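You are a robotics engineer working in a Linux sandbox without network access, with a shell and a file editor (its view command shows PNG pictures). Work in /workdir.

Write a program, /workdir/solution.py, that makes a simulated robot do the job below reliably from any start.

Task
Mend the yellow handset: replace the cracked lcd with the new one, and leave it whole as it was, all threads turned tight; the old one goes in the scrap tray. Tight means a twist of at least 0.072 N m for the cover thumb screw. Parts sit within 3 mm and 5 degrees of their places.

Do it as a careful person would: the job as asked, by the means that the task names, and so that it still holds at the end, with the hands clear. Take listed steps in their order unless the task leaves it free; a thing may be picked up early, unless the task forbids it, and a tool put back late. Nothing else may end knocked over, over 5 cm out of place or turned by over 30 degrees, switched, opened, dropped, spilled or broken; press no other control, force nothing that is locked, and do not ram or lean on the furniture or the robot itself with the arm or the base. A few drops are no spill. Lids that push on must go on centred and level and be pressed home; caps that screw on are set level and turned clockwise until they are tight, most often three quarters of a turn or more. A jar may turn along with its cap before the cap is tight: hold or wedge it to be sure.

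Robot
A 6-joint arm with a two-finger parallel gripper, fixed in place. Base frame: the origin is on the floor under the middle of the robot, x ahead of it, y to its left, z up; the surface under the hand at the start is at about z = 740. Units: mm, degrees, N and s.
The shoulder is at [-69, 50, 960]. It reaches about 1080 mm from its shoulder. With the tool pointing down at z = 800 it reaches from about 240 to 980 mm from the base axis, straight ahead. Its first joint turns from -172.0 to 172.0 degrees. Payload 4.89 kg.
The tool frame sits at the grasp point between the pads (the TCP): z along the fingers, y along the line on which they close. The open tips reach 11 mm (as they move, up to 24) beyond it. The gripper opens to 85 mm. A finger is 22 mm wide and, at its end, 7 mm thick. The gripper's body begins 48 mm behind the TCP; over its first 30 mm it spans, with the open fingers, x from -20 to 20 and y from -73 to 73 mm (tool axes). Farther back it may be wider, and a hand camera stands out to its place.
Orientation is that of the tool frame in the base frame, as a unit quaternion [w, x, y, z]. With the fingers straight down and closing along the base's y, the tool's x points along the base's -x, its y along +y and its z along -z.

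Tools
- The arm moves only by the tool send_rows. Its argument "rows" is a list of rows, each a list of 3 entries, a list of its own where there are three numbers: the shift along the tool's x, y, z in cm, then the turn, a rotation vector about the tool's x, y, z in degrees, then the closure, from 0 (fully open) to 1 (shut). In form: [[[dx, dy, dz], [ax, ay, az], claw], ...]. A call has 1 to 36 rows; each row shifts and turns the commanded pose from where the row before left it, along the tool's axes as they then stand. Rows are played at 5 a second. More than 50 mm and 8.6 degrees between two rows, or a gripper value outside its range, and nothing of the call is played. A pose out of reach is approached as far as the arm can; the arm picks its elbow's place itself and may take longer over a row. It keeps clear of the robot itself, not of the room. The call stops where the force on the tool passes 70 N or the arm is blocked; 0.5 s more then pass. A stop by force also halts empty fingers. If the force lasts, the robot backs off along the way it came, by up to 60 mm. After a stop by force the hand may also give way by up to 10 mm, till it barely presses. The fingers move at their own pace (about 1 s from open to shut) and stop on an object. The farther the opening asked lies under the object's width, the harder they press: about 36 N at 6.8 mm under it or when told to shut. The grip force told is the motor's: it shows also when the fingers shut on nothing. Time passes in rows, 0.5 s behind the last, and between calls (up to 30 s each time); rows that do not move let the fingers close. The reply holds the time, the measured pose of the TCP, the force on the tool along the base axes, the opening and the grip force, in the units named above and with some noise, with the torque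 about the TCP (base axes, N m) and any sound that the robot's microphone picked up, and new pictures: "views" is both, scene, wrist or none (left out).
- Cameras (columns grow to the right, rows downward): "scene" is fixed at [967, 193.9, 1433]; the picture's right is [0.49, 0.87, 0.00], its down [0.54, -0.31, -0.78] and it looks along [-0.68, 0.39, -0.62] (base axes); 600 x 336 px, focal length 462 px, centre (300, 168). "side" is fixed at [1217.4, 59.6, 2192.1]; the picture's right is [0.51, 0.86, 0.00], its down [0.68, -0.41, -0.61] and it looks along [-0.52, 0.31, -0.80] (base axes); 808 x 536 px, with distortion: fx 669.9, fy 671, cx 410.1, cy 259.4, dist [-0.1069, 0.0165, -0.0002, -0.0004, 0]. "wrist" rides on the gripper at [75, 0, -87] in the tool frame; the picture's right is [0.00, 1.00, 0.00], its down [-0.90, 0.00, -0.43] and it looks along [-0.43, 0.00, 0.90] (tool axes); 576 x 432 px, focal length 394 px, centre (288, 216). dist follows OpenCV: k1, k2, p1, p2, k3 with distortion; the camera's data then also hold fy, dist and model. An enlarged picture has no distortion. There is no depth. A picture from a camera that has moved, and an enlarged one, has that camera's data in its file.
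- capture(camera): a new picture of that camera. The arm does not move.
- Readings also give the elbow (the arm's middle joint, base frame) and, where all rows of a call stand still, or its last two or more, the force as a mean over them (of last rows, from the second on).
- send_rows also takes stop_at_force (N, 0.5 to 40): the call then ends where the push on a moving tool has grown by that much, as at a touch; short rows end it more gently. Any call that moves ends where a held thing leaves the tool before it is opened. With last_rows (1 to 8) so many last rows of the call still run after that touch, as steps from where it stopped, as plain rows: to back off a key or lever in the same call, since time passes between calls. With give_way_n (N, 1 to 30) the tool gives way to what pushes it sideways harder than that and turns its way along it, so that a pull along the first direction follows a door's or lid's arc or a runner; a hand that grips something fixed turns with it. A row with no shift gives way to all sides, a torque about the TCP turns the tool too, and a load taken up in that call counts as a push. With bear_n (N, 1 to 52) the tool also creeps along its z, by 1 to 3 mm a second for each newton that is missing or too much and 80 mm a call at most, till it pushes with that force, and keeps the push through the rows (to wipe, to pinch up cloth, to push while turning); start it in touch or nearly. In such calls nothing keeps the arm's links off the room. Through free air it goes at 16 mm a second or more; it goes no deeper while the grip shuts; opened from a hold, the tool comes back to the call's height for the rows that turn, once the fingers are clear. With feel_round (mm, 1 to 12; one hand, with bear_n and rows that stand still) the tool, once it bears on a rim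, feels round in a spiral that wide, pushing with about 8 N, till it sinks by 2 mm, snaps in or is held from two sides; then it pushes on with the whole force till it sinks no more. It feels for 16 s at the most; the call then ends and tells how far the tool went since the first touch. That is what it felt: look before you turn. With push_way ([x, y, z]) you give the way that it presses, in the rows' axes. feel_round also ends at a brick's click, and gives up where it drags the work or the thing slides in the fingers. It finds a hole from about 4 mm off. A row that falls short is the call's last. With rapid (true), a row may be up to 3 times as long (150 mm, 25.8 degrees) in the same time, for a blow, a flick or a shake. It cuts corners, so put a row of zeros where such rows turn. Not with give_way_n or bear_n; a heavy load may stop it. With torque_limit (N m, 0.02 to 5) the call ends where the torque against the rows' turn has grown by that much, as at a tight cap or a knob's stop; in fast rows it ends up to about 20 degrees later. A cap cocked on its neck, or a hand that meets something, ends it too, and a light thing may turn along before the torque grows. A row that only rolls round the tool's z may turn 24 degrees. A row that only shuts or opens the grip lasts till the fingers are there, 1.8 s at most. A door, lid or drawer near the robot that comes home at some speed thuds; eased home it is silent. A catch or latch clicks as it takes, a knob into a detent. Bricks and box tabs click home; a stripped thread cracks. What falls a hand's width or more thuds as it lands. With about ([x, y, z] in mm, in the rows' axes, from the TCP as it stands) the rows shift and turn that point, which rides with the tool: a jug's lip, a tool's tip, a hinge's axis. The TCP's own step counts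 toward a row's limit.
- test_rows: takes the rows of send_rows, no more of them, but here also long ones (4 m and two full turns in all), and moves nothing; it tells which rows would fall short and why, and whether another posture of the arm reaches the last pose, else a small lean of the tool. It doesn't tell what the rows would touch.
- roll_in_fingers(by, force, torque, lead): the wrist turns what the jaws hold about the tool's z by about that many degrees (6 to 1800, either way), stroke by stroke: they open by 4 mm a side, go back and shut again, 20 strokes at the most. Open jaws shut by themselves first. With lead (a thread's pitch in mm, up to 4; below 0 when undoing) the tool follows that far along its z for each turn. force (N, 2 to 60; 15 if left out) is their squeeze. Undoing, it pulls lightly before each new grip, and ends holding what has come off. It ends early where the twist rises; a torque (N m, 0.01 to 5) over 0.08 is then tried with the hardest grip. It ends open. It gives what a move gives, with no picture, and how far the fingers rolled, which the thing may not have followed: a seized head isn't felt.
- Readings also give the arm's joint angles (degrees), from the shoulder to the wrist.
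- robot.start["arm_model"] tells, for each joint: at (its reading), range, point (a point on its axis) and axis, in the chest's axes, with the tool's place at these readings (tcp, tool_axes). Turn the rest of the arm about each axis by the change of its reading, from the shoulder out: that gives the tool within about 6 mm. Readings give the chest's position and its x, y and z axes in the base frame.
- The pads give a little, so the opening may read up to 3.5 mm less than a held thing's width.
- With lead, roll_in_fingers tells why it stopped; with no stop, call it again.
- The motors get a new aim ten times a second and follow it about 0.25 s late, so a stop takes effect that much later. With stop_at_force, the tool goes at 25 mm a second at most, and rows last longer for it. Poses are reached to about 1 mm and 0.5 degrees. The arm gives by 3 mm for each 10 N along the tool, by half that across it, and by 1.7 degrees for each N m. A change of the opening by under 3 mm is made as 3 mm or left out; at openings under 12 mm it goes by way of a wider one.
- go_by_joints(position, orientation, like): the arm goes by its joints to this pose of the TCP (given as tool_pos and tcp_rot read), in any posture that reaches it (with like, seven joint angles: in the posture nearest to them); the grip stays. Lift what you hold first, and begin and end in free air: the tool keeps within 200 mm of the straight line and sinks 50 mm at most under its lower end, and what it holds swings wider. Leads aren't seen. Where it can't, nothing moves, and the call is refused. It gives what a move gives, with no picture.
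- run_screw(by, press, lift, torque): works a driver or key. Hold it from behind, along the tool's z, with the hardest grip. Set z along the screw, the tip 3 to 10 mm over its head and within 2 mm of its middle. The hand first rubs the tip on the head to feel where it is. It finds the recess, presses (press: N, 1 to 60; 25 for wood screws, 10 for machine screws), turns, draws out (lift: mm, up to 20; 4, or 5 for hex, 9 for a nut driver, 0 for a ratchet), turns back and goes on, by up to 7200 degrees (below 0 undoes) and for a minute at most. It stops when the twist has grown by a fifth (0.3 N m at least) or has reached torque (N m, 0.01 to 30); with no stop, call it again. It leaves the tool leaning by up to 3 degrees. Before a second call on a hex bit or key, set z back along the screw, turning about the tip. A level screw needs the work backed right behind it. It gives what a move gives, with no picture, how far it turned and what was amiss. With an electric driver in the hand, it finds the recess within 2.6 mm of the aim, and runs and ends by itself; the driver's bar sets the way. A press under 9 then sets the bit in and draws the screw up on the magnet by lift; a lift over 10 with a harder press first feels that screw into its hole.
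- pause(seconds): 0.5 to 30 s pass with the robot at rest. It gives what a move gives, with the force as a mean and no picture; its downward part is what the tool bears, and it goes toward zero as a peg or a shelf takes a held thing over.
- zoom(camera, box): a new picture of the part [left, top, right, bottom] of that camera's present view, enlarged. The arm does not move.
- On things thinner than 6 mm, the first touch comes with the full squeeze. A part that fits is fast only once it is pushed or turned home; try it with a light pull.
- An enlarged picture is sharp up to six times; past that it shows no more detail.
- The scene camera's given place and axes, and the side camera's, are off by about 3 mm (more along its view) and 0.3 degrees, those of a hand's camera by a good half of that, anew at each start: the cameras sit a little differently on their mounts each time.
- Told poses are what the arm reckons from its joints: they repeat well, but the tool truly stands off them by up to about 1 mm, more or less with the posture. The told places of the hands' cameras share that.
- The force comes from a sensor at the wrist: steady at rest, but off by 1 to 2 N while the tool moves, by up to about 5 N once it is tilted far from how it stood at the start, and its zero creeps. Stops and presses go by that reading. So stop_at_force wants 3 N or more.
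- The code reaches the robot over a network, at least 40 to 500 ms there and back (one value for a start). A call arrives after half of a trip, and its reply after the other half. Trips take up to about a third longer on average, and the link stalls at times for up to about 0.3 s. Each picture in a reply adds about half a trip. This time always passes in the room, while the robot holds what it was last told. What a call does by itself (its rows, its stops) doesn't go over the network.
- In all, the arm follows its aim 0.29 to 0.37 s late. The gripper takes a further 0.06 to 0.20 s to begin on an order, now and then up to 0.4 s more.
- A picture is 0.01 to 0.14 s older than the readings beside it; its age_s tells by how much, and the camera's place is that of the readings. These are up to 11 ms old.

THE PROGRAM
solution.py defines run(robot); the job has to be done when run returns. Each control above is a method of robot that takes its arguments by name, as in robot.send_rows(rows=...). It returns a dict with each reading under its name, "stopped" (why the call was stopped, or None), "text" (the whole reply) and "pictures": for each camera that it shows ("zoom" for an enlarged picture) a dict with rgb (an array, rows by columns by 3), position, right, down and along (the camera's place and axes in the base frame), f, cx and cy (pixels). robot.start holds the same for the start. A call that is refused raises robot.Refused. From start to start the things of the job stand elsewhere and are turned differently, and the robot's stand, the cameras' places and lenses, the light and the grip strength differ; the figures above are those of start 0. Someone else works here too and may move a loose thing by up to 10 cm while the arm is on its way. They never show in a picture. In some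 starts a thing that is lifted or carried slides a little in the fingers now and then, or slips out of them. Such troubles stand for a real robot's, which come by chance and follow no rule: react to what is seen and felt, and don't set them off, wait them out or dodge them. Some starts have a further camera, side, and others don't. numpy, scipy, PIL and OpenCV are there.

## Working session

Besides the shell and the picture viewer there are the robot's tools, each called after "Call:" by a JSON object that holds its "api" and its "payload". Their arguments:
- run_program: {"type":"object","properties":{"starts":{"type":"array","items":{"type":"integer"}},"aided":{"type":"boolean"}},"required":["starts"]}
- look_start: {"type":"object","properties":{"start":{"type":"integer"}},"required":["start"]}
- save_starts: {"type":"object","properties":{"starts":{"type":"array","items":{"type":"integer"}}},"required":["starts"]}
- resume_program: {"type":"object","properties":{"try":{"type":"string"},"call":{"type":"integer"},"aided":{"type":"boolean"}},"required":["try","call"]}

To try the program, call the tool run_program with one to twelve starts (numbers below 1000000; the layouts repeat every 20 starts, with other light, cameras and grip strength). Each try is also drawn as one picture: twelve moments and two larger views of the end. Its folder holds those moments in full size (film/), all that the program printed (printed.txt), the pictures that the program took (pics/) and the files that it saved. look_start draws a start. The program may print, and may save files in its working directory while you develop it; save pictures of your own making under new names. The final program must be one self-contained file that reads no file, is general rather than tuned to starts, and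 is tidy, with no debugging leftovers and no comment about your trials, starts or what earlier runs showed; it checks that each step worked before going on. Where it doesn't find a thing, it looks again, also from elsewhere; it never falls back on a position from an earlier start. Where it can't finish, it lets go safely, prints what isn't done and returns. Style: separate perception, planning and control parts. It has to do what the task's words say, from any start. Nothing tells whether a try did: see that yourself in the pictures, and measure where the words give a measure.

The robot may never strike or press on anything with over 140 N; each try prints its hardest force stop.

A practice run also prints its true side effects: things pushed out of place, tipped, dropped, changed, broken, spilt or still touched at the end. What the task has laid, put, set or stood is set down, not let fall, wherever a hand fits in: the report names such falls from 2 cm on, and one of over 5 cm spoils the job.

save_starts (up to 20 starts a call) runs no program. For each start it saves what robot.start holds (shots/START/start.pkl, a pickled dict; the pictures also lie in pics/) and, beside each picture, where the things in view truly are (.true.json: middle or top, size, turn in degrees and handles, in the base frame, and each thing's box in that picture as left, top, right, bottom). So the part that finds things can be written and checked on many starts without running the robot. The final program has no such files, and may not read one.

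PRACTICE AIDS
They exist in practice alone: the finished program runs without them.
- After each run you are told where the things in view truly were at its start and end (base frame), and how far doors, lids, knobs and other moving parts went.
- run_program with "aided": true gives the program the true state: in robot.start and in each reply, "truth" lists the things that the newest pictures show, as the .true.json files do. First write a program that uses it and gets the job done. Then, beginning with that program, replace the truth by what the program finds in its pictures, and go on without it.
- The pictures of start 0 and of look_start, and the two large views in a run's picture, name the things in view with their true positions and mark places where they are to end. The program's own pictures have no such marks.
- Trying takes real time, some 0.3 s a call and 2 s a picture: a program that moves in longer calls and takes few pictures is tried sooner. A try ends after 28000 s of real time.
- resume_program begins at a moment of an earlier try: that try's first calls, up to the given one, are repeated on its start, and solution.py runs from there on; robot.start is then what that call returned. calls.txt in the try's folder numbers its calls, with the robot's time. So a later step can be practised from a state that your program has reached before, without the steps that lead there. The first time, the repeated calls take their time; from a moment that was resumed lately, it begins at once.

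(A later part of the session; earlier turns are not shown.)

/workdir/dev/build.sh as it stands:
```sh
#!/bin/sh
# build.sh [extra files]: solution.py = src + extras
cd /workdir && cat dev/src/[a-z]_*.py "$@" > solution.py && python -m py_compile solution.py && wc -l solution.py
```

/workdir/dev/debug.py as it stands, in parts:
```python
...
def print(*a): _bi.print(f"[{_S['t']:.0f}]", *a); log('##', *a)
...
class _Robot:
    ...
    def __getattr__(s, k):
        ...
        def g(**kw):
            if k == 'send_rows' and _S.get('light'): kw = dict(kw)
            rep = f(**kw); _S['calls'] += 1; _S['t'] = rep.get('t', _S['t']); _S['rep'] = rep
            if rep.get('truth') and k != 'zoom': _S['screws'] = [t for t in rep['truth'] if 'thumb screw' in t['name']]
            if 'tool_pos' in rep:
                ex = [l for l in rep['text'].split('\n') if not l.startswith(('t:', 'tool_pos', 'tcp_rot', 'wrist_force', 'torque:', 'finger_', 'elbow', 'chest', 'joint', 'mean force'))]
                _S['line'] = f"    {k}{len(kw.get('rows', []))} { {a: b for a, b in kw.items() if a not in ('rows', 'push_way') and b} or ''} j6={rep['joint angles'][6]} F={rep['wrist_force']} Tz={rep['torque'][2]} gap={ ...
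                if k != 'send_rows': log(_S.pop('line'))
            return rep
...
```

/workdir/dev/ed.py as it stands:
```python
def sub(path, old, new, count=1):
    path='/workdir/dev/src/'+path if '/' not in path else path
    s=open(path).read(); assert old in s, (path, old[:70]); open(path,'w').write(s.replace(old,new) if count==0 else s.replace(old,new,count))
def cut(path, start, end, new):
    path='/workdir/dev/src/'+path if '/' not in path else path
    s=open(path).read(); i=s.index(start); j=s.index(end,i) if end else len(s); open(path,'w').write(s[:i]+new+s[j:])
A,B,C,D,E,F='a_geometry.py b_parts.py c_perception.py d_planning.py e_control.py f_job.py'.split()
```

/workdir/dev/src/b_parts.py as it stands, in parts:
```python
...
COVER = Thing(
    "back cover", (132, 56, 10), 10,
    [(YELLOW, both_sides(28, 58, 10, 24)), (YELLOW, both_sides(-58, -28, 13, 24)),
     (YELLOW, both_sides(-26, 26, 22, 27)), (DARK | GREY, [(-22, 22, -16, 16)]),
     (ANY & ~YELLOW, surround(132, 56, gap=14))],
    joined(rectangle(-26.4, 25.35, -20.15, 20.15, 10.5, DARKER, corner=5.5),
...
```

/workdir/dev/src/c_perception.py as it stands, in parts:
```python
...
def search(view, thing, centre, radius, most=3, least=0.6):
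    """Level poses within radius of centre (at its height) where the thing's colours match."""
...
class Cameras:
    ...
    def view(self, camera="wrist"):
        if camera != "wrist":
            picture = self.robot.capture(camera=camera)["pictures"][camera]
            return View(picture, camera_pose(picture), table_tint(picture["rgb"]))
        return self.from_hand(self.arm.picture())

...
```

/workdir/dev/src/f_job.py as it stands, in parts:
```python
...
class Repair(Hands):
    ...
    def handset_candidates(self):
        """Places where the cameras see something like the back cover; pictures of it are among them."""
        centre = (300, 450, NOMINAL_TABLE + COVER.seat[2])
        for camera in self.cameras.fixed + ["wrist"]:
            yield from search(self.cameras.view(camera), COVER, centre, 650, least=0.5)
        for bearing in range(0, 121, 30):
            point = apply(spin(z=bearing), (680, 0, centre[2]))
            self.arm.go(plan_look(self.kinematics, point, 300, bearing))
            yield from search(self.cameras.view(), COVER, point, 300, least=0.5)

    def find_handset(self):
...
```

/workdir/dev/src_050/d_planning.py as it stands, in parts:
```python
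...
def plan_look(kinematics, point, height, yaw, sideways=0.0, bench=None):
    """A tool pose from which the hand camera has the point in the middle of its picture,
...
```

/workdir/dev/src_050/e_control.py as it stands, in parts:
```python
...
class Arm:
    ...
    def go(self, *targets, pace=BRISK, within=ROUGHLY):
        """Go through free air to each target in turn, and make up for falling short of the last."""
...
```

```bash
cd /workdir; python - <<'E'
exec(open('/workdir/dev/ed.py').read())
sub(F,'''            self.arm.go(plan_look(self.kinematics, point, 300, bearing))
            yield from search(self.cameras.view(), COVER, point, 300, least=0.5)
''','''            high = plan_look(self.kinematics, point, 300, bearing)
            if high is not None:
                self.arm.go(high)
                yield from search(self.cameras.view(), COVER, point, 300, least=0.5)
''')
sub(F,'''"""Places where the cameras see something like the back cover; pictures of it are among them."""''','''"""Places where the cameras see something like the back cover, be it only a picture of it."""''')
E
sh dev/build.sh dev/debug.py; rm -rf dev/src_051; cp -r dev/src dev/src_051
```

```text
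2230 solution.py
```

Call:
{"api": "run_program", "payload": {"starts": [115,120,121,122,123,124,125,126,127,128,129,130], "aided": true}}

```text
start 115: the program ran to its end; ended at 926 s after 427 calls; force stops 0; side effects: none; picture: runs/051_start115/film.png
truly, at the start (base frame, mm): new lcd middle [465.0, 679.0, 742.0], turned 80.0 degrees; handset chassis middle [555.0, 610.0, 768.0], turned -90.0 degrees; handset back cover middle [555.0, 610.0, 778.0], turned -90.0 degrees; handset front cover middle [555.0, 610.0, 770.0], turned -90.0 degrees; cover thumb screw middle [555.0, 666.0, 784.0], turned -90.0 degrees; cover thumb screw middle [555.0, 557.0, 784.0], turned -90.0 degrees; scrap top [670.0, 410.0, 744.0], turned -90.0 degrees; parts rest middle [540.0, 420.0, 746.0], turned -90.0 degrees; open phone body middle [532.0, 125.0, 755.0], turned -90.0 degrees
truly, at the end (base frame, mm): new lcd middle [555.0, 588.0, 764.0], turned -90.0 degrees; handset chassis middle [555.0, 610.0, 768.0], turned -90.0 degrees; handset back cover middle [555.0, 610.0, 778.0], turned -90.0 degrees; handset front cover middle [555.0, 610.0, 770.0], turned -90.0 degrees; cover thumb screw middle [555.0, 666.0, 784.0], turned -8.0 degrees; cover thumb screw middle [555.0, 557.0, 784.0], turned -39.0 degrees; cracked lcd middle [669.0, 410.0, 746.0], turned -90.0 degrees; scrap top [670.0, 410.0, 744.0], turned -90.0 degrees; screw stand middle [670.0, 610.0, 746.0], turned -90.0 degrees; parts rest middle [540.0, 420.0, 746.0], turned -90.0 degrees; scrap tray middle [670.0, 410.0, 752.0], turned -90.0 degrees; parts rest middle [645.0, 810.0, 746.0], turned -90.0 degrees; leaflet middle [906.0, 608.0, 873.0], turned -89.0 degrees
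[922] The handset is mended.

start 120: the program ran to its end; ended at 1056 s after 432 calls; force stops 0; side effects: none; picture: runs/051_start120/film.png
truly, at the start (base frame, mm): new lcd middle [498.0, 438.0, 754.0], turned 159.0 degrees; handset chassis middle [390.0, 555.0, 768.0], turned 0.0 degrees; handset back cover middle [390.0, 555.0, 778.0], turned 0.0 degrees; handset front cover middle [390.0, 555.0, 770.0], turned 0.0 degrees; cover thumb screw middle [334.0, 555.0, 784.0], turned 0.0 degrees; cover thumb screw middle [443.0, 555.0, 784.0], turned 0.0 degrees; scrap top [590.0, 670.0, 744.0], turned 0.0 degrees; parts rest middle [508.0, 469.0, 746.0], turned 11.0 degrees; screw stand middle [390.0, 670.0, 746.0], turned 0.0 degrees
truly, at the end (base frame, mm): new lcd middle [413.0, 555.0, 764.0], turned 0.0 degrees; handset chassis middle [390.0, 555.0, 768.0], turned 0.0 degrees; handset back cover middle [390.0, 554.0, 778.0], turned 0.0 degrees; handset front cover middle [390.0, 555.0, 770.0], turned 0.0 degrees; cover thumb screw middle [334.0, 555.0, 784.0], turned 66.0 degrees; cover thumb screw middle [443.0, 555.0, 784.0], turned 48.0 degrees; cracked lcd middle [590.0, 670.0, 746.0], turned 0.0 degrees; scrap top [590.0, 670.0, 744.0], turned 0.0 degrees; parts rest middle [508.0, 469.0, 746.0], turned 11.0 degrees; screw stand middle [390.0, 670.0, 746.0], turned 0.0 degrees; scrap tray middle [590.0, 670.0, 752.0], turned 0.0 degrees; parts rest middle [190.0, 645.0, 746.0], turned 0.0 degrees; leaflet middle [390.0, 914.0, 873.0], turned 0.0 degrees
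[1050] The handset is mended.

start 121: the program ran to its end; ended at 1040 s after 437 calls; force stops 0; side effects: none; picture: runs/051_start121/film.png
truly, at the start (base frame, mm): new lcd middle [761.0, 580.0, 742.0], turned 8.0 degrees; handset chassis middle [440.0, 555.0, 768.0], turned 0.0 degrees; handset back cover middle [440.0, 555.0, 778.0], turned 0.0 degrees; handset front cover middle [440.0, 555.0, 770.0], turned 0.0 degrees; cover thumb screw middle [384.0, 555.0, 784.0], turned 0.0 degrees; cover thumb screw middle [493.0, 555.0, 784.0], turned 0.0 degrees; scrap top [640.0, 670.0, 744.0], turned 0.0 degrees
truly, at the end (base frame, mm): new lcd middle [462.0, 555.0, 764.0], turned 0.0 degrees; handset chassis middle [440.0, 555.0, 768.0], turned 0.0 degrees; handset back cover middle [440.0, 554.0, 778.0], turned 0.0 degrees; handset front cover middle [440.0, 555.0, 770.0], turned 0.0 degrees; cover thumb screw middle [384.0, 555.0, 784.0], turned 22.0 degrees; cover thumb screw middle [493.0, 555.0, 784.0], turned 44.0 degrees; cracked lcd middle [639.0, 670.0, 746.0], turned 0.0 degrees; scrap top [640.0, 670.0, 744.0], turned 0.0 degrees; screw stand middle [440.0, 670.0, 746.0], turned 0.0 degrees; parts rest middle [630.0, 540.0, 746.0], turned 0.0 degrees; scrap tray middle [640.0, 670.0, 752.0], turned 0.0 degrees; parts rest middle [240.0, 645.0, 746.0], turned 0.0 degrees; leaflet middle [440.0, 914.0, 873.0], turned 0.0 degrees
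[1036] The handset is mended.

start 122: the program ran to its end; ended at 904 s after 424 calls; force stops 0; side effects: none; picture: runs/051_start122/film.png
truly, at the start (base frame, mm): new lcd middle [582.0, 467.0, 754.0], turned 37.0 degrees; handset chassis middle [440.0, 555.0, 768.0], turned 0.0 degrees; handset back cover middle [440.0, 555.0, 778.0], turned 0.0 degrees; handset front cover middle [440.0, 555.0, 770.0], turned 0.0 degrees; cover thumb screw middle [384.0, 555.0, 784.0], turned 0.0 degrees; cover thumb screw middle [493.0, 555.0, 784.0], turned 0.0 degrees; scrap top [640.0, 670.0, 744.0], turned 0.0 degrees
truly, at the end (base frame, mm): new lcd middle [462.0, 555.0, 764.0], turned 0.0 degrees; handset chassis middle [440.0, 555.0, 768.0], turned 0.0 degrees; handset back cover middle [439.0, 555.0, 778.0], turned 0.0 degrees; handset front cover middle [440.0, 555.0, 770.0], turned 0.0 degrees; cover thumb screw middle [384.0, 555.0, 784.0], turned 90.0 degrees; cover thumb screw middle [493.0, 555.0, 784.0], turned 74.0 degrees; cracked lcd middle [639.0, 671.0, 746.0], turned 0.0 degrees; scrap top [640.0, 670.0, 744.0], turned 0.0 degrees; screw stand middle [440.0, 670.0, 746.0], turned 0.0 degrees; parts rest middle [561.0, 439.0, 746.0], turned 1.0 degrees; scrap tray middle [640.0, 670.0, 752.0], turned 0.0 degrees; parts rest middle [240.0, 645.0, 746.0], turned 0.0 degrees; leaflet middle [568.0, 877.0, 873.0], turned -5.0 degrees
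[900] The handset is mended.

start 123: the program ran to its end; ended at 988 s after 436 calls; force stops 0; side effects: none; picture: runs/051_start123/film.png
truly, at the start (base frame, mm): new lcd middle [23.0, 630.0, 742.0], turned -123.0 degrees; handset chassis middle [103.0, 753.0, 768.0], turned -45.0 degrees; handset back cover middle [103.0, 753.0, 778.0], turned -45.0 degrees; handset front cover middle [103.0, 753.0, 770.0], turned -45.0 degrees; cover thumb screw middle [63.0, 793.0, 784.0], turned -45.0 degrees; cover thumb screw middle [140.0, 716.0, 784.0], turned -45.0 degrees; scrap top [325.0, 693.0, 744.0], turned -45.0 degrees
truly, at the end (base frame, mm): new lcd middle [118.0, 738.0, 764.0], turned -45.0 degrees; handset chassis middle [102.0, 753.0, 768.0], turned -45.0 degrees; handset back cover middle [102.0, 753.0, 778.0], turned -45.0 degrees; handset front cover middle [103.0, 753.0, 770.0], turned -45.0 degrees; cover thumb screw middle [63.0, 793.0, 784.0], turned 41.0 degrees; cover thumb screw middle [140.0, 716.0, 784.0], turned 14.0 degrees; cracked lcd middle [325.0, 694.0, 746.0], turned -45.0 degrees; scrap top [325.0, 693.0, 744.0], turned -45.0 degrees; screw stand middle [184.0, 834.0, 746.0], turned -45.0 degrees; parts rest middle [226.0, 608.0, 746.0], turned -45.0 degrees; scrap tray middle [325.0, 693.0, 752.0], turned -45.0 degrees; leaflet middle [417.0, 876.0, 873.0], turned -37.0 degrees; parts rest middle [25.0, 958.0, 746.0], turned -45.0 degrees
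[644] While fitting the back cover: the back cover is no longer where it was.
[984] The handset is mended.

start 124: the program ran to its end; ended at 932 s after 441 calls; force stops 0; side effects: none; picture: runs/051_start124/film.png
truly, at the start (base frame, mm): new lcd middle [419.0, 397.0, 742.0], turned -49.0 degrees; handset chassis middle [340.0, 505.0, 768.0], turned 0.0 degrees; handset back cover middle [340.0, 505.0, 778.0], turned 0.0 degrees; handset front cover middle [340.0, 505.0, 770.0], turned 0.0 degrees; cover thumb screw middle [284.0, 505.0, 784.0], turned 0.0 degrees; cover thumb screw middle [393.0, 505.0, 784.0], turned 0.0 degrees; scrap top [540.0, 620.0, 744.0], turned 0.0 degrees; parts rest middle [530.0, 490.0, 746.0], turned 0.0 degrees; open phone body middle [825.0, 482.0, 755.0], turned 0.0 degrees; scrap tray middle [540.0, 620.0, 752.0], turned 0.0 degrees
truly, at the end (base frame, mm): new lcd middle [362.0, 505.0, 764.0], turned 0.0 degrees; handset chassis middle [340.0, 505.0, 768.0], turned 0.0 degrees; handset back cover middle [340.0, 505.0, 778.0], turned 1.0 degrees; handset front cover middle [340.0, 505.0, 770.0], turned 0.0 degrees; cover thumb screw middle [284.0, 505.0, 784.0], turned 43.0 degrees; cover thumb screw middle [393.0, 505.0, 784.0], turned 66.0 degrees; cracked lcd middle [540.0, 620.0, 746.0], turned 0.0 degrees; scrap top [540.0, 620.0, 744.0], turned 0.0 degrees; screw stand middle [340.0, 620.0, 746.0], turned 0.0 degrees; parts rest middle [530.0, 490.0, 746.0], turned 0.0 degrees; scrap tray middle [540.0, 620.0, 752.0], turned 0.0 degrees; parts rest middle [140.0, 595.0, 746.0], turned 0.0 degrees; leaflet middle [356.0, 862.0, 873.0], turned -1.0 degrees
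[477] While fitting the new LCD: the new LCD is no longer where it was.
[928] The handset is mended.

start 125: the program ran to its end; ended at 984 s after 477 calls; force stops 0; side effects: none; picture: runs/051_start125/film.png
truly, at the start (base frame, mm): new lcd middle [592.0, 513.0, 744.0], turned -97.0 degrees; handset chassis middle [440.0, 505.0, 768.0], turned 0.0 degrees; handset back cover middle [440.0, 505.0, 778.0], turned 0.0 degrees; handset front cover middle [440.0, 505.0, 770.0], turned 0.0 degrees; cover thumb screw middle [384.0, 505.0, 784.0], turned 0.0 degrees; cover thumb screw middle [493.0, 505.0, 784.0], turned 0.0 degrees; scrap top [640.0, 620.0, 744.0], turned 0.0 degrees; parts rest middle [240.0, 595.0, 746.0], turned 0.0 degrees
truly, at the end (base frame, mm): new lcd middle [462.0, 505.0, 764.0], turned 0.0 degrees; handset chassis middle [440.0, 505.0, 768.0], turned 0.0 degrees; handset back cover middle [440.0, 505.0, 778.0], turned 0.0 degrees; handset front cover middle [440.0, 505.0, 770.0], turned 0.0 degrees; cover thumb screw middle [384.0, 505.0, 784.0], turned 50.0 degrees; cover thumb screw middle [493.0, 505.0, 784.0], turned 60.0 degrees; cracked lcd middle [640.0, 620.0, 746.0], turned 0.0 degrees; scrap top [640.0, 620.0, 744.0], turned 0.0 degrees; screw stand middle [440.0, 620.0, 746.0], turned 0.0 degrees; parts rest middle [636.0, 496.0, 746.0], turned -8.0 degrees; scrap tray middle [640.0, 620.0, 752.0], turned 0.0 degrees; leaflet middle [554.0, 820.0, 873.0], turned -4.0 degrees; parts rest middle [240.0, 595.0, 746.0], turned 0.0 degrees
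[508] While fitting the new LCD: the new LCD had to be laid flat first.
[980] The handset is mended.

start 126: the program ran to its end; ended at 1033 s after 465 calls; force stops 0; side effects: none; picture: runs/051_start126/film.png
truly, at the start (base frame, mm): new lcd middle [690.0, 470.0, 752.0], turned 7.0 degrees; handset chassis middle [490.0, 555.0, 768.0], turned 0.0 degrees; handset back cover middle [490.0, 555.0, 778.0], turned 0.0 degrees; handset front cover middle [490.0, 555.0, 770.0], turned 0.0 degrees; cover thumb screw middle [434.0, 555.0, 784.0], turned 0.0 degrees; cover thumb screw middle [543.0, 555.0, 784.0], turned 0.0 degrees; scrap top [690.0, 670.0, 744.0], turned 0.0 degrees
truly, at the end (base frame, mm): new lcd middle [512.0, 555.0, 764.0], turned 0.0 degrees; handset chassis middle [490.0, 555.0, 768.0], turned 0.0 degrees; handset back cover middle [490.0, 555.0, 778.0], turned 1.0 degrees; handset front cover middle [490.0, 555.0, 770.0], turned 0.0 degrees; cover thumb screw middle [434.0, 555.0, 784.0], turned 82.0 degrees; cover thumb screw middle [543.0, 555.0, 784.0], turned 41.0 degrees; cracked lcd middle [691.0, 660.0, 746.0], turned 90.0 degrees; scrap top [690.0, 670.0, 744.0], turned 0.0 degrees; screw stand middle [490.0, 670.0, 746.0], turned 0.0 degrees; parts rest middle [714.0, 511.0, 746.0], turned -5.0 degrees; scrap tray middle [690.0, 670.0, 752.0], turned 0.0 degrees; parts rest middle [290.0, 645.0, 746.0], turned 0.0 degrees; leaflet middle [577.0, 888.0, 873.0], turned 3.0 degrees
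[537] While fitting the new LCD: the new LCD had to be laid flat first.
[1028] The handset is mended.

start 127: the program ran to its end; ended at 1097 s after 525 calls; force stops 0; side effects: none; picture: runs/051_start127/film.png
truly, at the start (base frame, mm): new lcd middle [404.0, 494.0, 742.0], turned 77.0 degrees; handset chassis middle [240.0, 605.0, 768.0], turned 0.0 degrees; handset back cover middle [240.0, 605.0, 778.0], turned 0.0 degrees; handset front cover middle [240.0, 605.0, 770.0], turned 0.0 degrees; cover thumb screw middle [184.0, 605.0, 784.0], turned 0.0 degrees; cover thumb screw middle [293.0, 605.0, 784.0], turned 0.0 degrees; scrap top [440.0, 720.0, 744.0], turned 0.0 degrees; parts rest middle [40.0, 695.0, 746.0], turned 0.0 degrees
truly, at the end (base frame, mm): new lcd middle [262.0, 605.0, 764.0], turned 0.0 degrees; handset chassis middle [240.0, 605.0, 768.0], turned 0.0 degrees; handset back cover middle [240.0, 604.0, 778.0], turned 0.0 degrees; handset front cover middle [240.0, 605.0, 770.0], turned 0.0 degrees; cover thumb screw middle [184.0, 605.0, 784.0], turned 68.0 degrees; cover thumb screw middle [293.0, 605.0, 784.0], turned 43.0 degrees; cracked lcd middle [439.0, 720.0, 746.0], turned 0.0 degrees; scrap top [440.0, 720.0, 744.0], turned 0.0 degrees; screw stand middle [240.0, 720.0, 746.0], turned 0.0 degrees; parts rest middle [430.0, 590.0, 746.0], turned 0.0 degrees; scrap tray middle [440.0, 720.0, 752.0], turned 0.0 degrees; parts rest middle [40.0, 695.0, 746.0], turned 0.0 degrees; leaflet middle [240.0, 964.0, 873.0], turned 0.0 degrees
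[1093] The handset is mended.

start 128: the program ran to its end; ended at 1133 s after 449 calls; force stops 0; side effects: none; picture: runs/051_start128/film.png
truly, at the start (base frame, mm): new lcd middle [217.0, 520.0, 742.0], turned 20.0 degrees; handset chassis middle [340.0, 505.0, 768.0], turned 0.0 degrees; handset back cover middle [340.0, 505.0, 778.0], turned 0.0 degrees; handset front cover middle [340.0, 505.0, 770.0], turned 0.0 degrees; cover thumb screw middle [284.0, 505.0, 784.0], turned 0.0 degrees; cover thumb screw middle [393.0, 505.0, 784.0], turned 0.0 degrees; scrap top [540.0, 620.0, 744.0], turned 0.0 degrees; parts rest middle [140.0, 595.0, 746.0], turned 0.0 degrees; screw stand middle [340.0, 620.0, 746.0], turned 0.0 degrees
truly, at the end (base frame, mm): new lcd middle [362.0, 505.0, 764.0], turned 0.0 degrees; handset chassis middle [340.0, 505.0, 768.0], turned 0.0 degrees; handset back cover middle [340.0, 505.0, 778.0], turned 1.0 degrees; handset front cover middle [340.0, 505.0, 770.0], turned 0.0 degrees; cover thumb screw middle [284.0, 505.0, 784.0], turned 89.0 degrees; cover thumb screw middle [393.0, 505.0, 784.0], turned 48.0 degrees; cracked lcd middle [539.0, 620.0, 746.0], turned 0.0 degrees; scrap top [540.0, 620.0, 744.0], turned 0.0 degrees; screw stand middle [340.0, 620.0, 746.0], turned 0.0 degrees; parts rest middle [530.0, 490.0, 746.0], turned 0.0 degrees; scrap tray middle [540.0, 620.0, 752.0], turned 0.0 degrees; leaflet middle [414.0, 820.0, 873.0], turned -5.0 degrees; parts rest middle [140.0, 595.0, 746.0], turned 0.0 degrees
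[645] While fitting the main board: the main board is no longer where it was.
[1128] The handset is mended.

start 129: the program ran to its end; ended at 1011 s after 445 calls; force stops 0; side effects: none; picture: runs/051_start129/film.png
truly, at the start (base frame, mm): new lcd middle [605.0, 192.0, 742.0], turned -126.0 degrees; handset chassis middle [605.0, 460.0, 768.0], turned -90.0 degrees; handset back cover middle [605.0, 460.0, 778.0], turned -90.0 degrees; handset front cover middle [605.0, 460.0, 770.0], turned -90.0 degrees; cover thumb screw middle [605.0, 516.0, 784.0], turned -90.0 degrees; cover thumb screw middle [605.0, 407.0, 784.0], turned -90.0 degrees; scrap top [497.0, 454.0, 744.0], turned 79.0 degrees; parts rest middle [590.0, 270.0, 746.0], turned -90.0 degrees; scrap tray middle [497.0, 454.0, 752.0], turned 79.0 degrees; screw stand middle [720.0, 460.0, 746.0], turned -90.0 degrees; open phone body middle [582.0, -25.0, 755.0], turned -90.0 degrees; replacement screen middle [678.0, -25.0, 753.0], turned -90.0 degrees; leaflet middle [916.0, 372.0, 873.0], turned -102.0 degrees; parts rest middle [675.0, -25.0, 746.0], turned -90.0 degrees
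truly, at the end (base frame, mm): new lcd middle [605.0, 438.0, 764.0], turned -90.0 degrees; handset chassis middle [605.0, 460.0, 768.0], turned -90.0 degrees; handset back cover middle [605.0, 461.0, 778.0], turned -90.0 degrees; handset front cover middle [605.0, 460.0, 770.0], turned -90.0 degrees; cover thumb screw middle [605.0, 516.0, 784.0], turned -56.0 degrees; cover thumb screw middle [605.0, 407.0, 784.0], turned -12.0 degrees; cracked lcd middle [498.0, 454.0, 746.0], turned -101.0 degrees; scrap top [497.0, 454.0, 744.0], turned 79.0 degrees; scrap tray middle [497.0, 454.0, 752.0], turned 79.0 degrees; screw stand middle [720.0, 460.0, 746.0], turned -90.0 degrees; parts rest middle [590.0, 270.0, 746.0], turned -90.0 degrees; leaflet middle [916.0, 372.0, 873.0], turned -102.0 degrees; parts rest middle [695.0, 660.0, 746.0], turned -90.0 degrees
[546] While fitting the main board: the main board is no longer where it was.
[1006] The handset is mended.

start 130: the program ran to its end; ended at 1055 s after 446 calls; force stops 0; side effects: none; picture: runs/051_start130/film.png
truly, at the start (base frame, mm): new lcd middle [552.0, 556.0, 744.0], turned -152.0 degrees; handset chassis middle [390.0, 555.0, 768.0], turned 0.0 degrees; handset back cover middle [390.0, 555.0, 778.0], turned 0.0 degrees; handset front cover middle [390.0, 555.0, 770.0], turned 0.0 degrees; cover thumb screw middle [334.0, 555.0, 784.0], turned 0.0 degrees; cover thumb screw middle [443.0, 555.0, 784.0], turned 0.0 degrees; scrap top [590.0, 670.0, 744.0], turned 0.0 degrees
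truly, at the end (base frame, mm): new lcd middle [413.0, 555.0, 764.0], turned 0.0 degrees; handset chassis middle [390.0, 555.0, 768.0], turned 0.0 degrees; handset back cover middle [390.0, 555.0, 778.0], turned 0.0 degrees; handset front cover middle [390.0, 555.0, 770.0], turned 0.0 degrees; cover thumb screw middle [334.0, 555.0, 784.0], turned 64.0 degrees; cover thumb screw middle [443.0, 555.0, 784.0], turned 65.0 degrees; cracked lcd middle [589.0, 671.0, 746.0], turned 0.0 degrees; scrap top [590.0, 670.0, 744.0], turned 0.0 degrees; screw stand middle [390.0, 670.0, 746.0], turned 0.0 degrees; parts rest middle [601.0, 522.0, 746.0], turned -5.0 degrees; scrap tray middle [590.0, 670.0, 752.0], turned 0.0 degrees; leaflet middle [489.0, 854.0, 873.0], turned -5.0 degrees; parts rest middle [190.0, 645.0, 746.0], turned 0.0 degrees
[1050] The handset is mended.
```

```bash
cd /workdir; cat > dev/margins.py <<'E'
import re,sys,glob
for run in sys.argv[1:]:
  for d in sorted(glob.glob(f'/workdir/runs/{run}_*')):
    L=open(d+'/log.txt').read().split('\n'); out=[]; cur=None; tw=[]
    name=''
    for i,l in enumerate(L):
        m=re.search(r'> (put_in|take_out_screw|put_in_screw) (.*)',l)
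        if m: name={'put_in':m[2].split()[-1][:3],'take_out_screw':'st','put_in_screw':'sc'}[m[1]]
        if '> feel_in' in l: cur=0
        elif cur is not None and "stop_at_force': 4}" in l and 'stopped' in l: cur+=1
        elif '< feel_in' in l: out.append(f"{name}{cur}{'' if 'True' in l else '!'}"); cur=None
        if '> tighten' in l:
            seg=[]
            for k in L[i+1:]:
                if '> let_go' in k or '##' in k: break
                seg.append(k)
            idle=[float(re.search(r'Tz=(\S+)',k)[1]) for k in seg if 'pause' in k]
            j=max(n for n,k in enumerate(seg) if 'pause' in k)
            t=[float(re.search(r'Tz=(\S+)',k)[1])-sum(idle)/3 for k in seg[j+2:] if 'Tz=' in k]
            tw.append(f"n{len(t)}:{t[-1]:.2f}/{max(t):.2f}")
    fs=[re.search(r'< feel_screw (\S+)',l)[1][:4] for l in L if '< feel_screw' in l]
    print(d[-3:],' '.join(out),'|',' '.join(tw),'|',' '.join(fs))
E
python dev/margins.py 050 051
```

```text
102 st1 st1 LCD1 boa1 cha1 cov1 sc1 sc1 | n11:0.11/0.12 n6:0.10/0.11 | 0.20 0.10 7.34 -0.1
104 st1 st1 LCD1 boa1 cha1 cov1 sc1 sc2 | n11:0.11/0.11 n7:0.11/0.11 | 0.09 -0.2 -0.0 -0.2
106 st1 st1 LCD1 boa2 cha1 cov1 sc1 sc1 | n10:0.12/0.13 n6:0.12/0.12 | -0.2 -0.2 -0.3 -0.3
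107 st1 st1 LCD1 boa1 cha1 cov1 sc1 sc2 | n9:0.16/0.16 n7:0.13/0.13 | -4.0 -0.1 -0.4 -0.3
112 st1 st1 LCD2 boa1 cha1 cov1 sc1 sc1 | n25:0.00/0.04 n8:0.11/0.11 n5:0.11/0.11 | -0.3 -0.2 -0.4 -0.5 -0.6
113 st1 st1 LCD2 boa1 cha2 cov1 sc1 sc1 | n8:0.12/0.12 n7:0.10/0.12 | 0.10 6.36 -0.2 6.36
114 st1 st1 LCD1 boa1 cha1 cov1 sc1 sc1 | n8:0.10/0.15 n5:0.13/0.13 | -0.2 -0.1 -0.2 -0.1
115 st1 st1 |  | -0.1 -0.2
116 st1 st1 LCD1 boa2 cha1 cov1 sc1 sc1 | n13:0.14/0.14 n6:0.13/0.13 | -0.0 -0.3 -0.3 -0.3
117 st1 st1 LCD1 boa1 cha1 cov1 sc1 sc1 | n7:0.12/0.12 n5:0.11/0.12 | -0.2 -0.1 -0.3 -0.3
118 st1 st2 LCD5 boa4 cha1 cov1 sc3 sc1 | n11:0.12/0.12 n5:0.15/0.15 | -0.2 -0.3 -0.4 -0.3
119 st1 st1 LCD6 boa6 cha1 cov1 sc1 sc1 | n5:0.12/0.12 n4:0.13/0.13 | -0.1 8.03 -0.0 -0.0
115 st1 st1 LCD1 boa1 cha1 cov1 sc1 sc1 | n10:0.13/0.13 n5:0.14/0.14 | 3.36 -0.1 -0.2 -0.3
120 st1 st1 LCD1 boa1 cha1 cov1 sc1 sc1 | n15:0.11/0.17 n6:0.12/0.12 | 0.09 -0.0 -0.2 -0.2
121 st1 st1 LCD1 boa1 cha1 cov1 sc1 sc1 | n11:0.13/0.15 n5:0.11/0.12 | -0.1 -0.1 -0.2 -0.3
122 st1 st1 LCD1 boa1 cha1 cov1 sc1 sc1 | n5:0.11/0.11 n5:0.12/0.12 | -0.2 -0.0 -0.0 -0.1
123 st1 st1 LCD1 boa1 cha1 cov1 sc1 sc1 | n6:0.12/0.12 n10:0.15/0.15 | -0.0 -0.0 -0.2 -0.3
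124 st1 st1 LCD1 boa1 cha1 cov1 sc1 sc2 | n8:0.12/0.12 n3:0.10/0.11 | -0.2 -0.3 -0.2 -0.2
125 st1 st1 LCD10 boa1 cha1 cov1 sc1 sc1 | n8:0.15/0.15 n8:0.11/0.11 | -0.3 -0.2 -0.2 -0.3
126 st1 st1 LCD2 boa2 cha5 cov1 sc1 sc2 | n5:0.12/0.13 n5:0.12/0.12 | -0.1 -0.0 -0.2 -0.3
127 st1 st1 LCD6 boa14! boa5 cha1 cov1 sc1 sc5 | n13:0.12/0.12 n7:0.15/0.15 | -0.1 -0.0 -0.0 -0.0
128 st1 st1 LCD1 boa1 cha1 cov1 sc1 sc1 | n8:0.13/0.13 n6:0.11/0.11 | -0.0 -0.2 -0.2 -0.3
129 st1 st1 LCD1 boa1 cha1 cov1 sc1 sc1 | n13:0.15/0.15 n7:0.12/0.12 | -0.0 0.09 -0.2 -0.1
130 st1 st1 LCD1 boa6 cha1 cov1 sc1 sc1 | n11:0.18/0.18 n6:0.13/0.13 | -0.1 0.09 -0.2 -0.1
```

```bash
cd /workdir; for s in 051_start127 051_start125 050_start119 050_start118 051_start130 051_start126; do echo $s; grep '< handset' runs/$s/log.txt | cut -c1-140; done; awk '/> put_in main board/{f=1} /> put_in chassis/{f=0} f' runs/051_start127/log.txt | grep -v 'view\|fit ' | grep "stop_at_force': 4}\|<\|> insert" | sed 's/send_rows/sr/; s/the force on the tool.*//; s/{.*}//' | cut -c1-150
```

```text
051_start127
[  27.8 c13] < handset [240.   605.29 739.62] y0.07 t0.0,0.0 mount [ 76.85  -3.29 -89.64]
051_start125
[  27.3 c13] < handset [439.84 505.03 739.62] y-0.01 t0.0,0.0 mount [ 75.71  -0.67 -87.96]
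050_start119
[  29.2 c13] < handset [439.69 505.43 739.72] y0.07 t0.0,0.0 mount [ 75.22  -1.25 -88.91]
050_start118
[  32.9 c13] < handset [390.19 505.04 739.82] y-0.16 t0.0,0.0 mount [ 76.99   1.68 -89.3 ]
051_start130
[  30.8 c13] < handset [389.91 555.21 739.62] y-0.01 t0.0,0.0 mount [ 74.32  -0.59 -86.95]
051_start126
[  28.1 c13] < handset [490.82 555.58 740.52] y0.01 t0.0,0.0 mount [ 76.21   1.36 -90.88]
[ 560.5 c245] < locate main board [ 75.65 481.07 739.6 ] y0.15 t-0.0,0.0 truth [76.0, 481.0, 742.0] y0.0 t0
[ 560.5 c245] < plan_grip Grip([ 0.    0.   21.87] y-0.00 t0.0,-0.0 w46 o57) truth [76.0, 481.0, 742.0] y0.0 t0
[ 565.3 c247] < confirm [ 75.82 481.02 739.59] y0.10 t-0.0,0.0 truth [76.0, 481.0, 742.0] y0.0 t0
[ 569.8 c249] p=[ 75.4 481.  760.9] e=[-0.5 -0.  -0.5] 0.2     sr10  j6=71.7 F=[0.3, 0.3, 1.5] Tz=0.02 gap=56.8 ff=0.0 
[ 578.5 c252] < held [-0.56  0.   22.32] y0.13 t0.0,0.0
[ 578.5 c252] > insert [240.   605.29 765.62] y0.07 t0.0,0.0
[ 586.8 c256] < held [-0.59  0.   22.33] y0.12 t0.0,0.0
[ 591.2 c258] p=[239.4 605.7 802.3] e=[-0.1  0.4 20.4] 0.1     sr30  j6=61.0 F=[0.8, -0.2, 1.6] Tz=-0.01 gap=46.0 ff=29.2 stopped in row 12: 
[ 595.4 c261] p=[239.3 605.9 802.4] e=[-0.1  0.6 20.5] 0.1     sr24  j6=61.0 F=[0.6, 0.9, 1.6] Tz=0.01 gap=46.0 ff=29.1 stopped in row 7: 
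[ 599.8 c264] p=[239.6 605.6 801.9] e=[-0.3 -0.1 20. ] 0.0     sr24  j6=61.2 F=[0.9, -0.2, 0.2] Tz=-0.01 gap=46.0 ff=28.8 stopped in row 8: 
[ 605.5 c269] p=[238.9 606.1 802.7] e=[-0.2  0.2 20.8] -0.0     sr24  j6=61.1 F=[0.8, 0.1, 1.4] Tz=-0.01 gap=46.0 ff=28.9 stopped in row 4: 
[ 609.8 c272] p=[239.3 605.4 802.1] e=[ 0.6  0.2 20.2] 0.0     sr25  j6=61.0 F=[1.7, 0.3, 0.3] Tz=0.0 gap=46.0 ff=28.8 stopped in row 8: 
[ 614.0 c275] p=[239.2 604.7 801.7] e=[-0.   0.1 19.8] -0.0     sr24  j6=60.9 F=[0.6, 0.8, 1.5] Tz=0.01 gap=46.0 ff=28.7 stopped in row 7: 
[ 619.0 c279] p=[240.2 605.4 802.2] e=[ 0.2  0.5 20.3] -0.0     sr24  j6=61.1 F=[0.7, 1.1, 0.6] Tz=0.0 gap=46.0 ff=28.9 stopped in row 6: 
[ 625.2 c284] p=[239.6 606.6 802.8] e=[-0.  -0.1 20.9] -0.0     sr24  j6=61.0 F=[0.0, 1.1, 1.7] Tz=0.01 gap=46.0 ff=29.2 stopped in row 6: 
[ 630.3 c288] p=[238.  606.2 803. ] e=[-0.5 -0.1 21.1] -0.0     sr25  j6=61.3 F=[0.9, 0.4, 1.5] Tz=0.0 gap=46.0 ff=29.0 stopped in row 6: 
[ 634.3 c291] p=[237.7 605.4 803. ] e=[-0.3  0.2 21.1] -0.0     sr25  j6=61.3 F=[0.3, 0.6, 1.5] Tz=0.01 gap=46.0 ff=28.3 stopped in row 6: 
[ 638.3 c294] p=[238.1 604.2 803.1] e=[-0.5  0.  21.2] -0.0     sr25  j6=61.2 F=[0.6, 0.7, 0.8] Tz=0.0 gap=46.0 ff=29.1 stopped in row 6: 
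[ 643.5 c298] p=[240.1 604.6 802.4] e=[ 0.3  0.7 20.5] -0.1     sr25  j6=61.0 F=[0.8, 1.0, 1.3] Tz=-0.01 gap=46.0 ff=29.2 stopped in row 7: 
[ 647.5 c301] p=[241.2 605.  802.8] e=[ 0.5  0.3 20.9] 0.0     sr24  j6=60.9 F=[0.6, 1.0, 1.2] Tz=0.0 gap=46.0 ff=29.0 stopped in row 6: 
[ 651.5 c304] p=[240.5 606.4 802.9] e=[-0.1  0.4 21. ] 0.0     sr25  j6=61.0 F=[0.7, 0.5, 0.5] Tz=-0.01 gap=46.0 ff=28.6 stopped in row 6: 
[ 652.5 c305] < feel_in False 
[ 657.0 c308] < held [-0.61  0.   22.34] y0.02 t0.0,0.0
[ 661.4 c310] p=[240.1 605.2 802.1] e=[ 0.7 -0.1 20.1] 0.0     sr29  j6=60.6 F=[0.7, 0.0, 1.8] Tz=-0.04 gap=46.0 ff=29.3 stopped in row 13: 
[ 665.3 c313] p=[240.2 605.5 802.5] e=[ 0.8  0.2 20.5] 0.0     sr24  j6=60.6 F=[0.1, 0.4, 1.7] Tz=-0.01 gap=46.0 ff=28.9 stopped in row 5: 
[ 669.6 c316] p=[240.3 605.4 802.4] e=[ 0.4 -0.3 20.4] 0.0     sr25  j6=60.6 F=[0.6, 0.6, 1.4] Tz=0.0 gap=46.0 ff=29.1 stopped in row 8: 
[ 674.0 c319] p=[239.6 605.7 802.2] e=[ 0.5 -0.2 20.2] -0.1     sr24  j6=60.9 F=[0.5, 0.7, 1.2] Tz=-0.04 gap=46.0 ff=29.3 stopped in row 8: 
[ 680.8 c322] p=[239.3 605.5 788.2] e=[0.6 0.3 6.2] 0.0     sr24  j6=60.7 F=[0.7, 1.0, 1.4] Tz=0.0 gap=46.0 ff=29.4 stopped in row 20: 
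[ 680.8 c322] < feel_in True 
[ 680.8 c322] < insert True 
[ 689.1 c328] < locate main board [239.93 604.99 765.63] y0.42 t0.0,0.0 truth [240.0, 605.0, 768.0] y0.0 t0
```

```bash
cd /workdir; sh dev/build.sh; grep -n "_RESUME\|truth\|pickle\|log(" solution.py | grep -v "np.log" | head; cp solution.py dev/solution_052.py; md5sum solution.py
```

```text
2104 solution.py
33ad1863249e711129ca7486ef607fbf  solution.py
```

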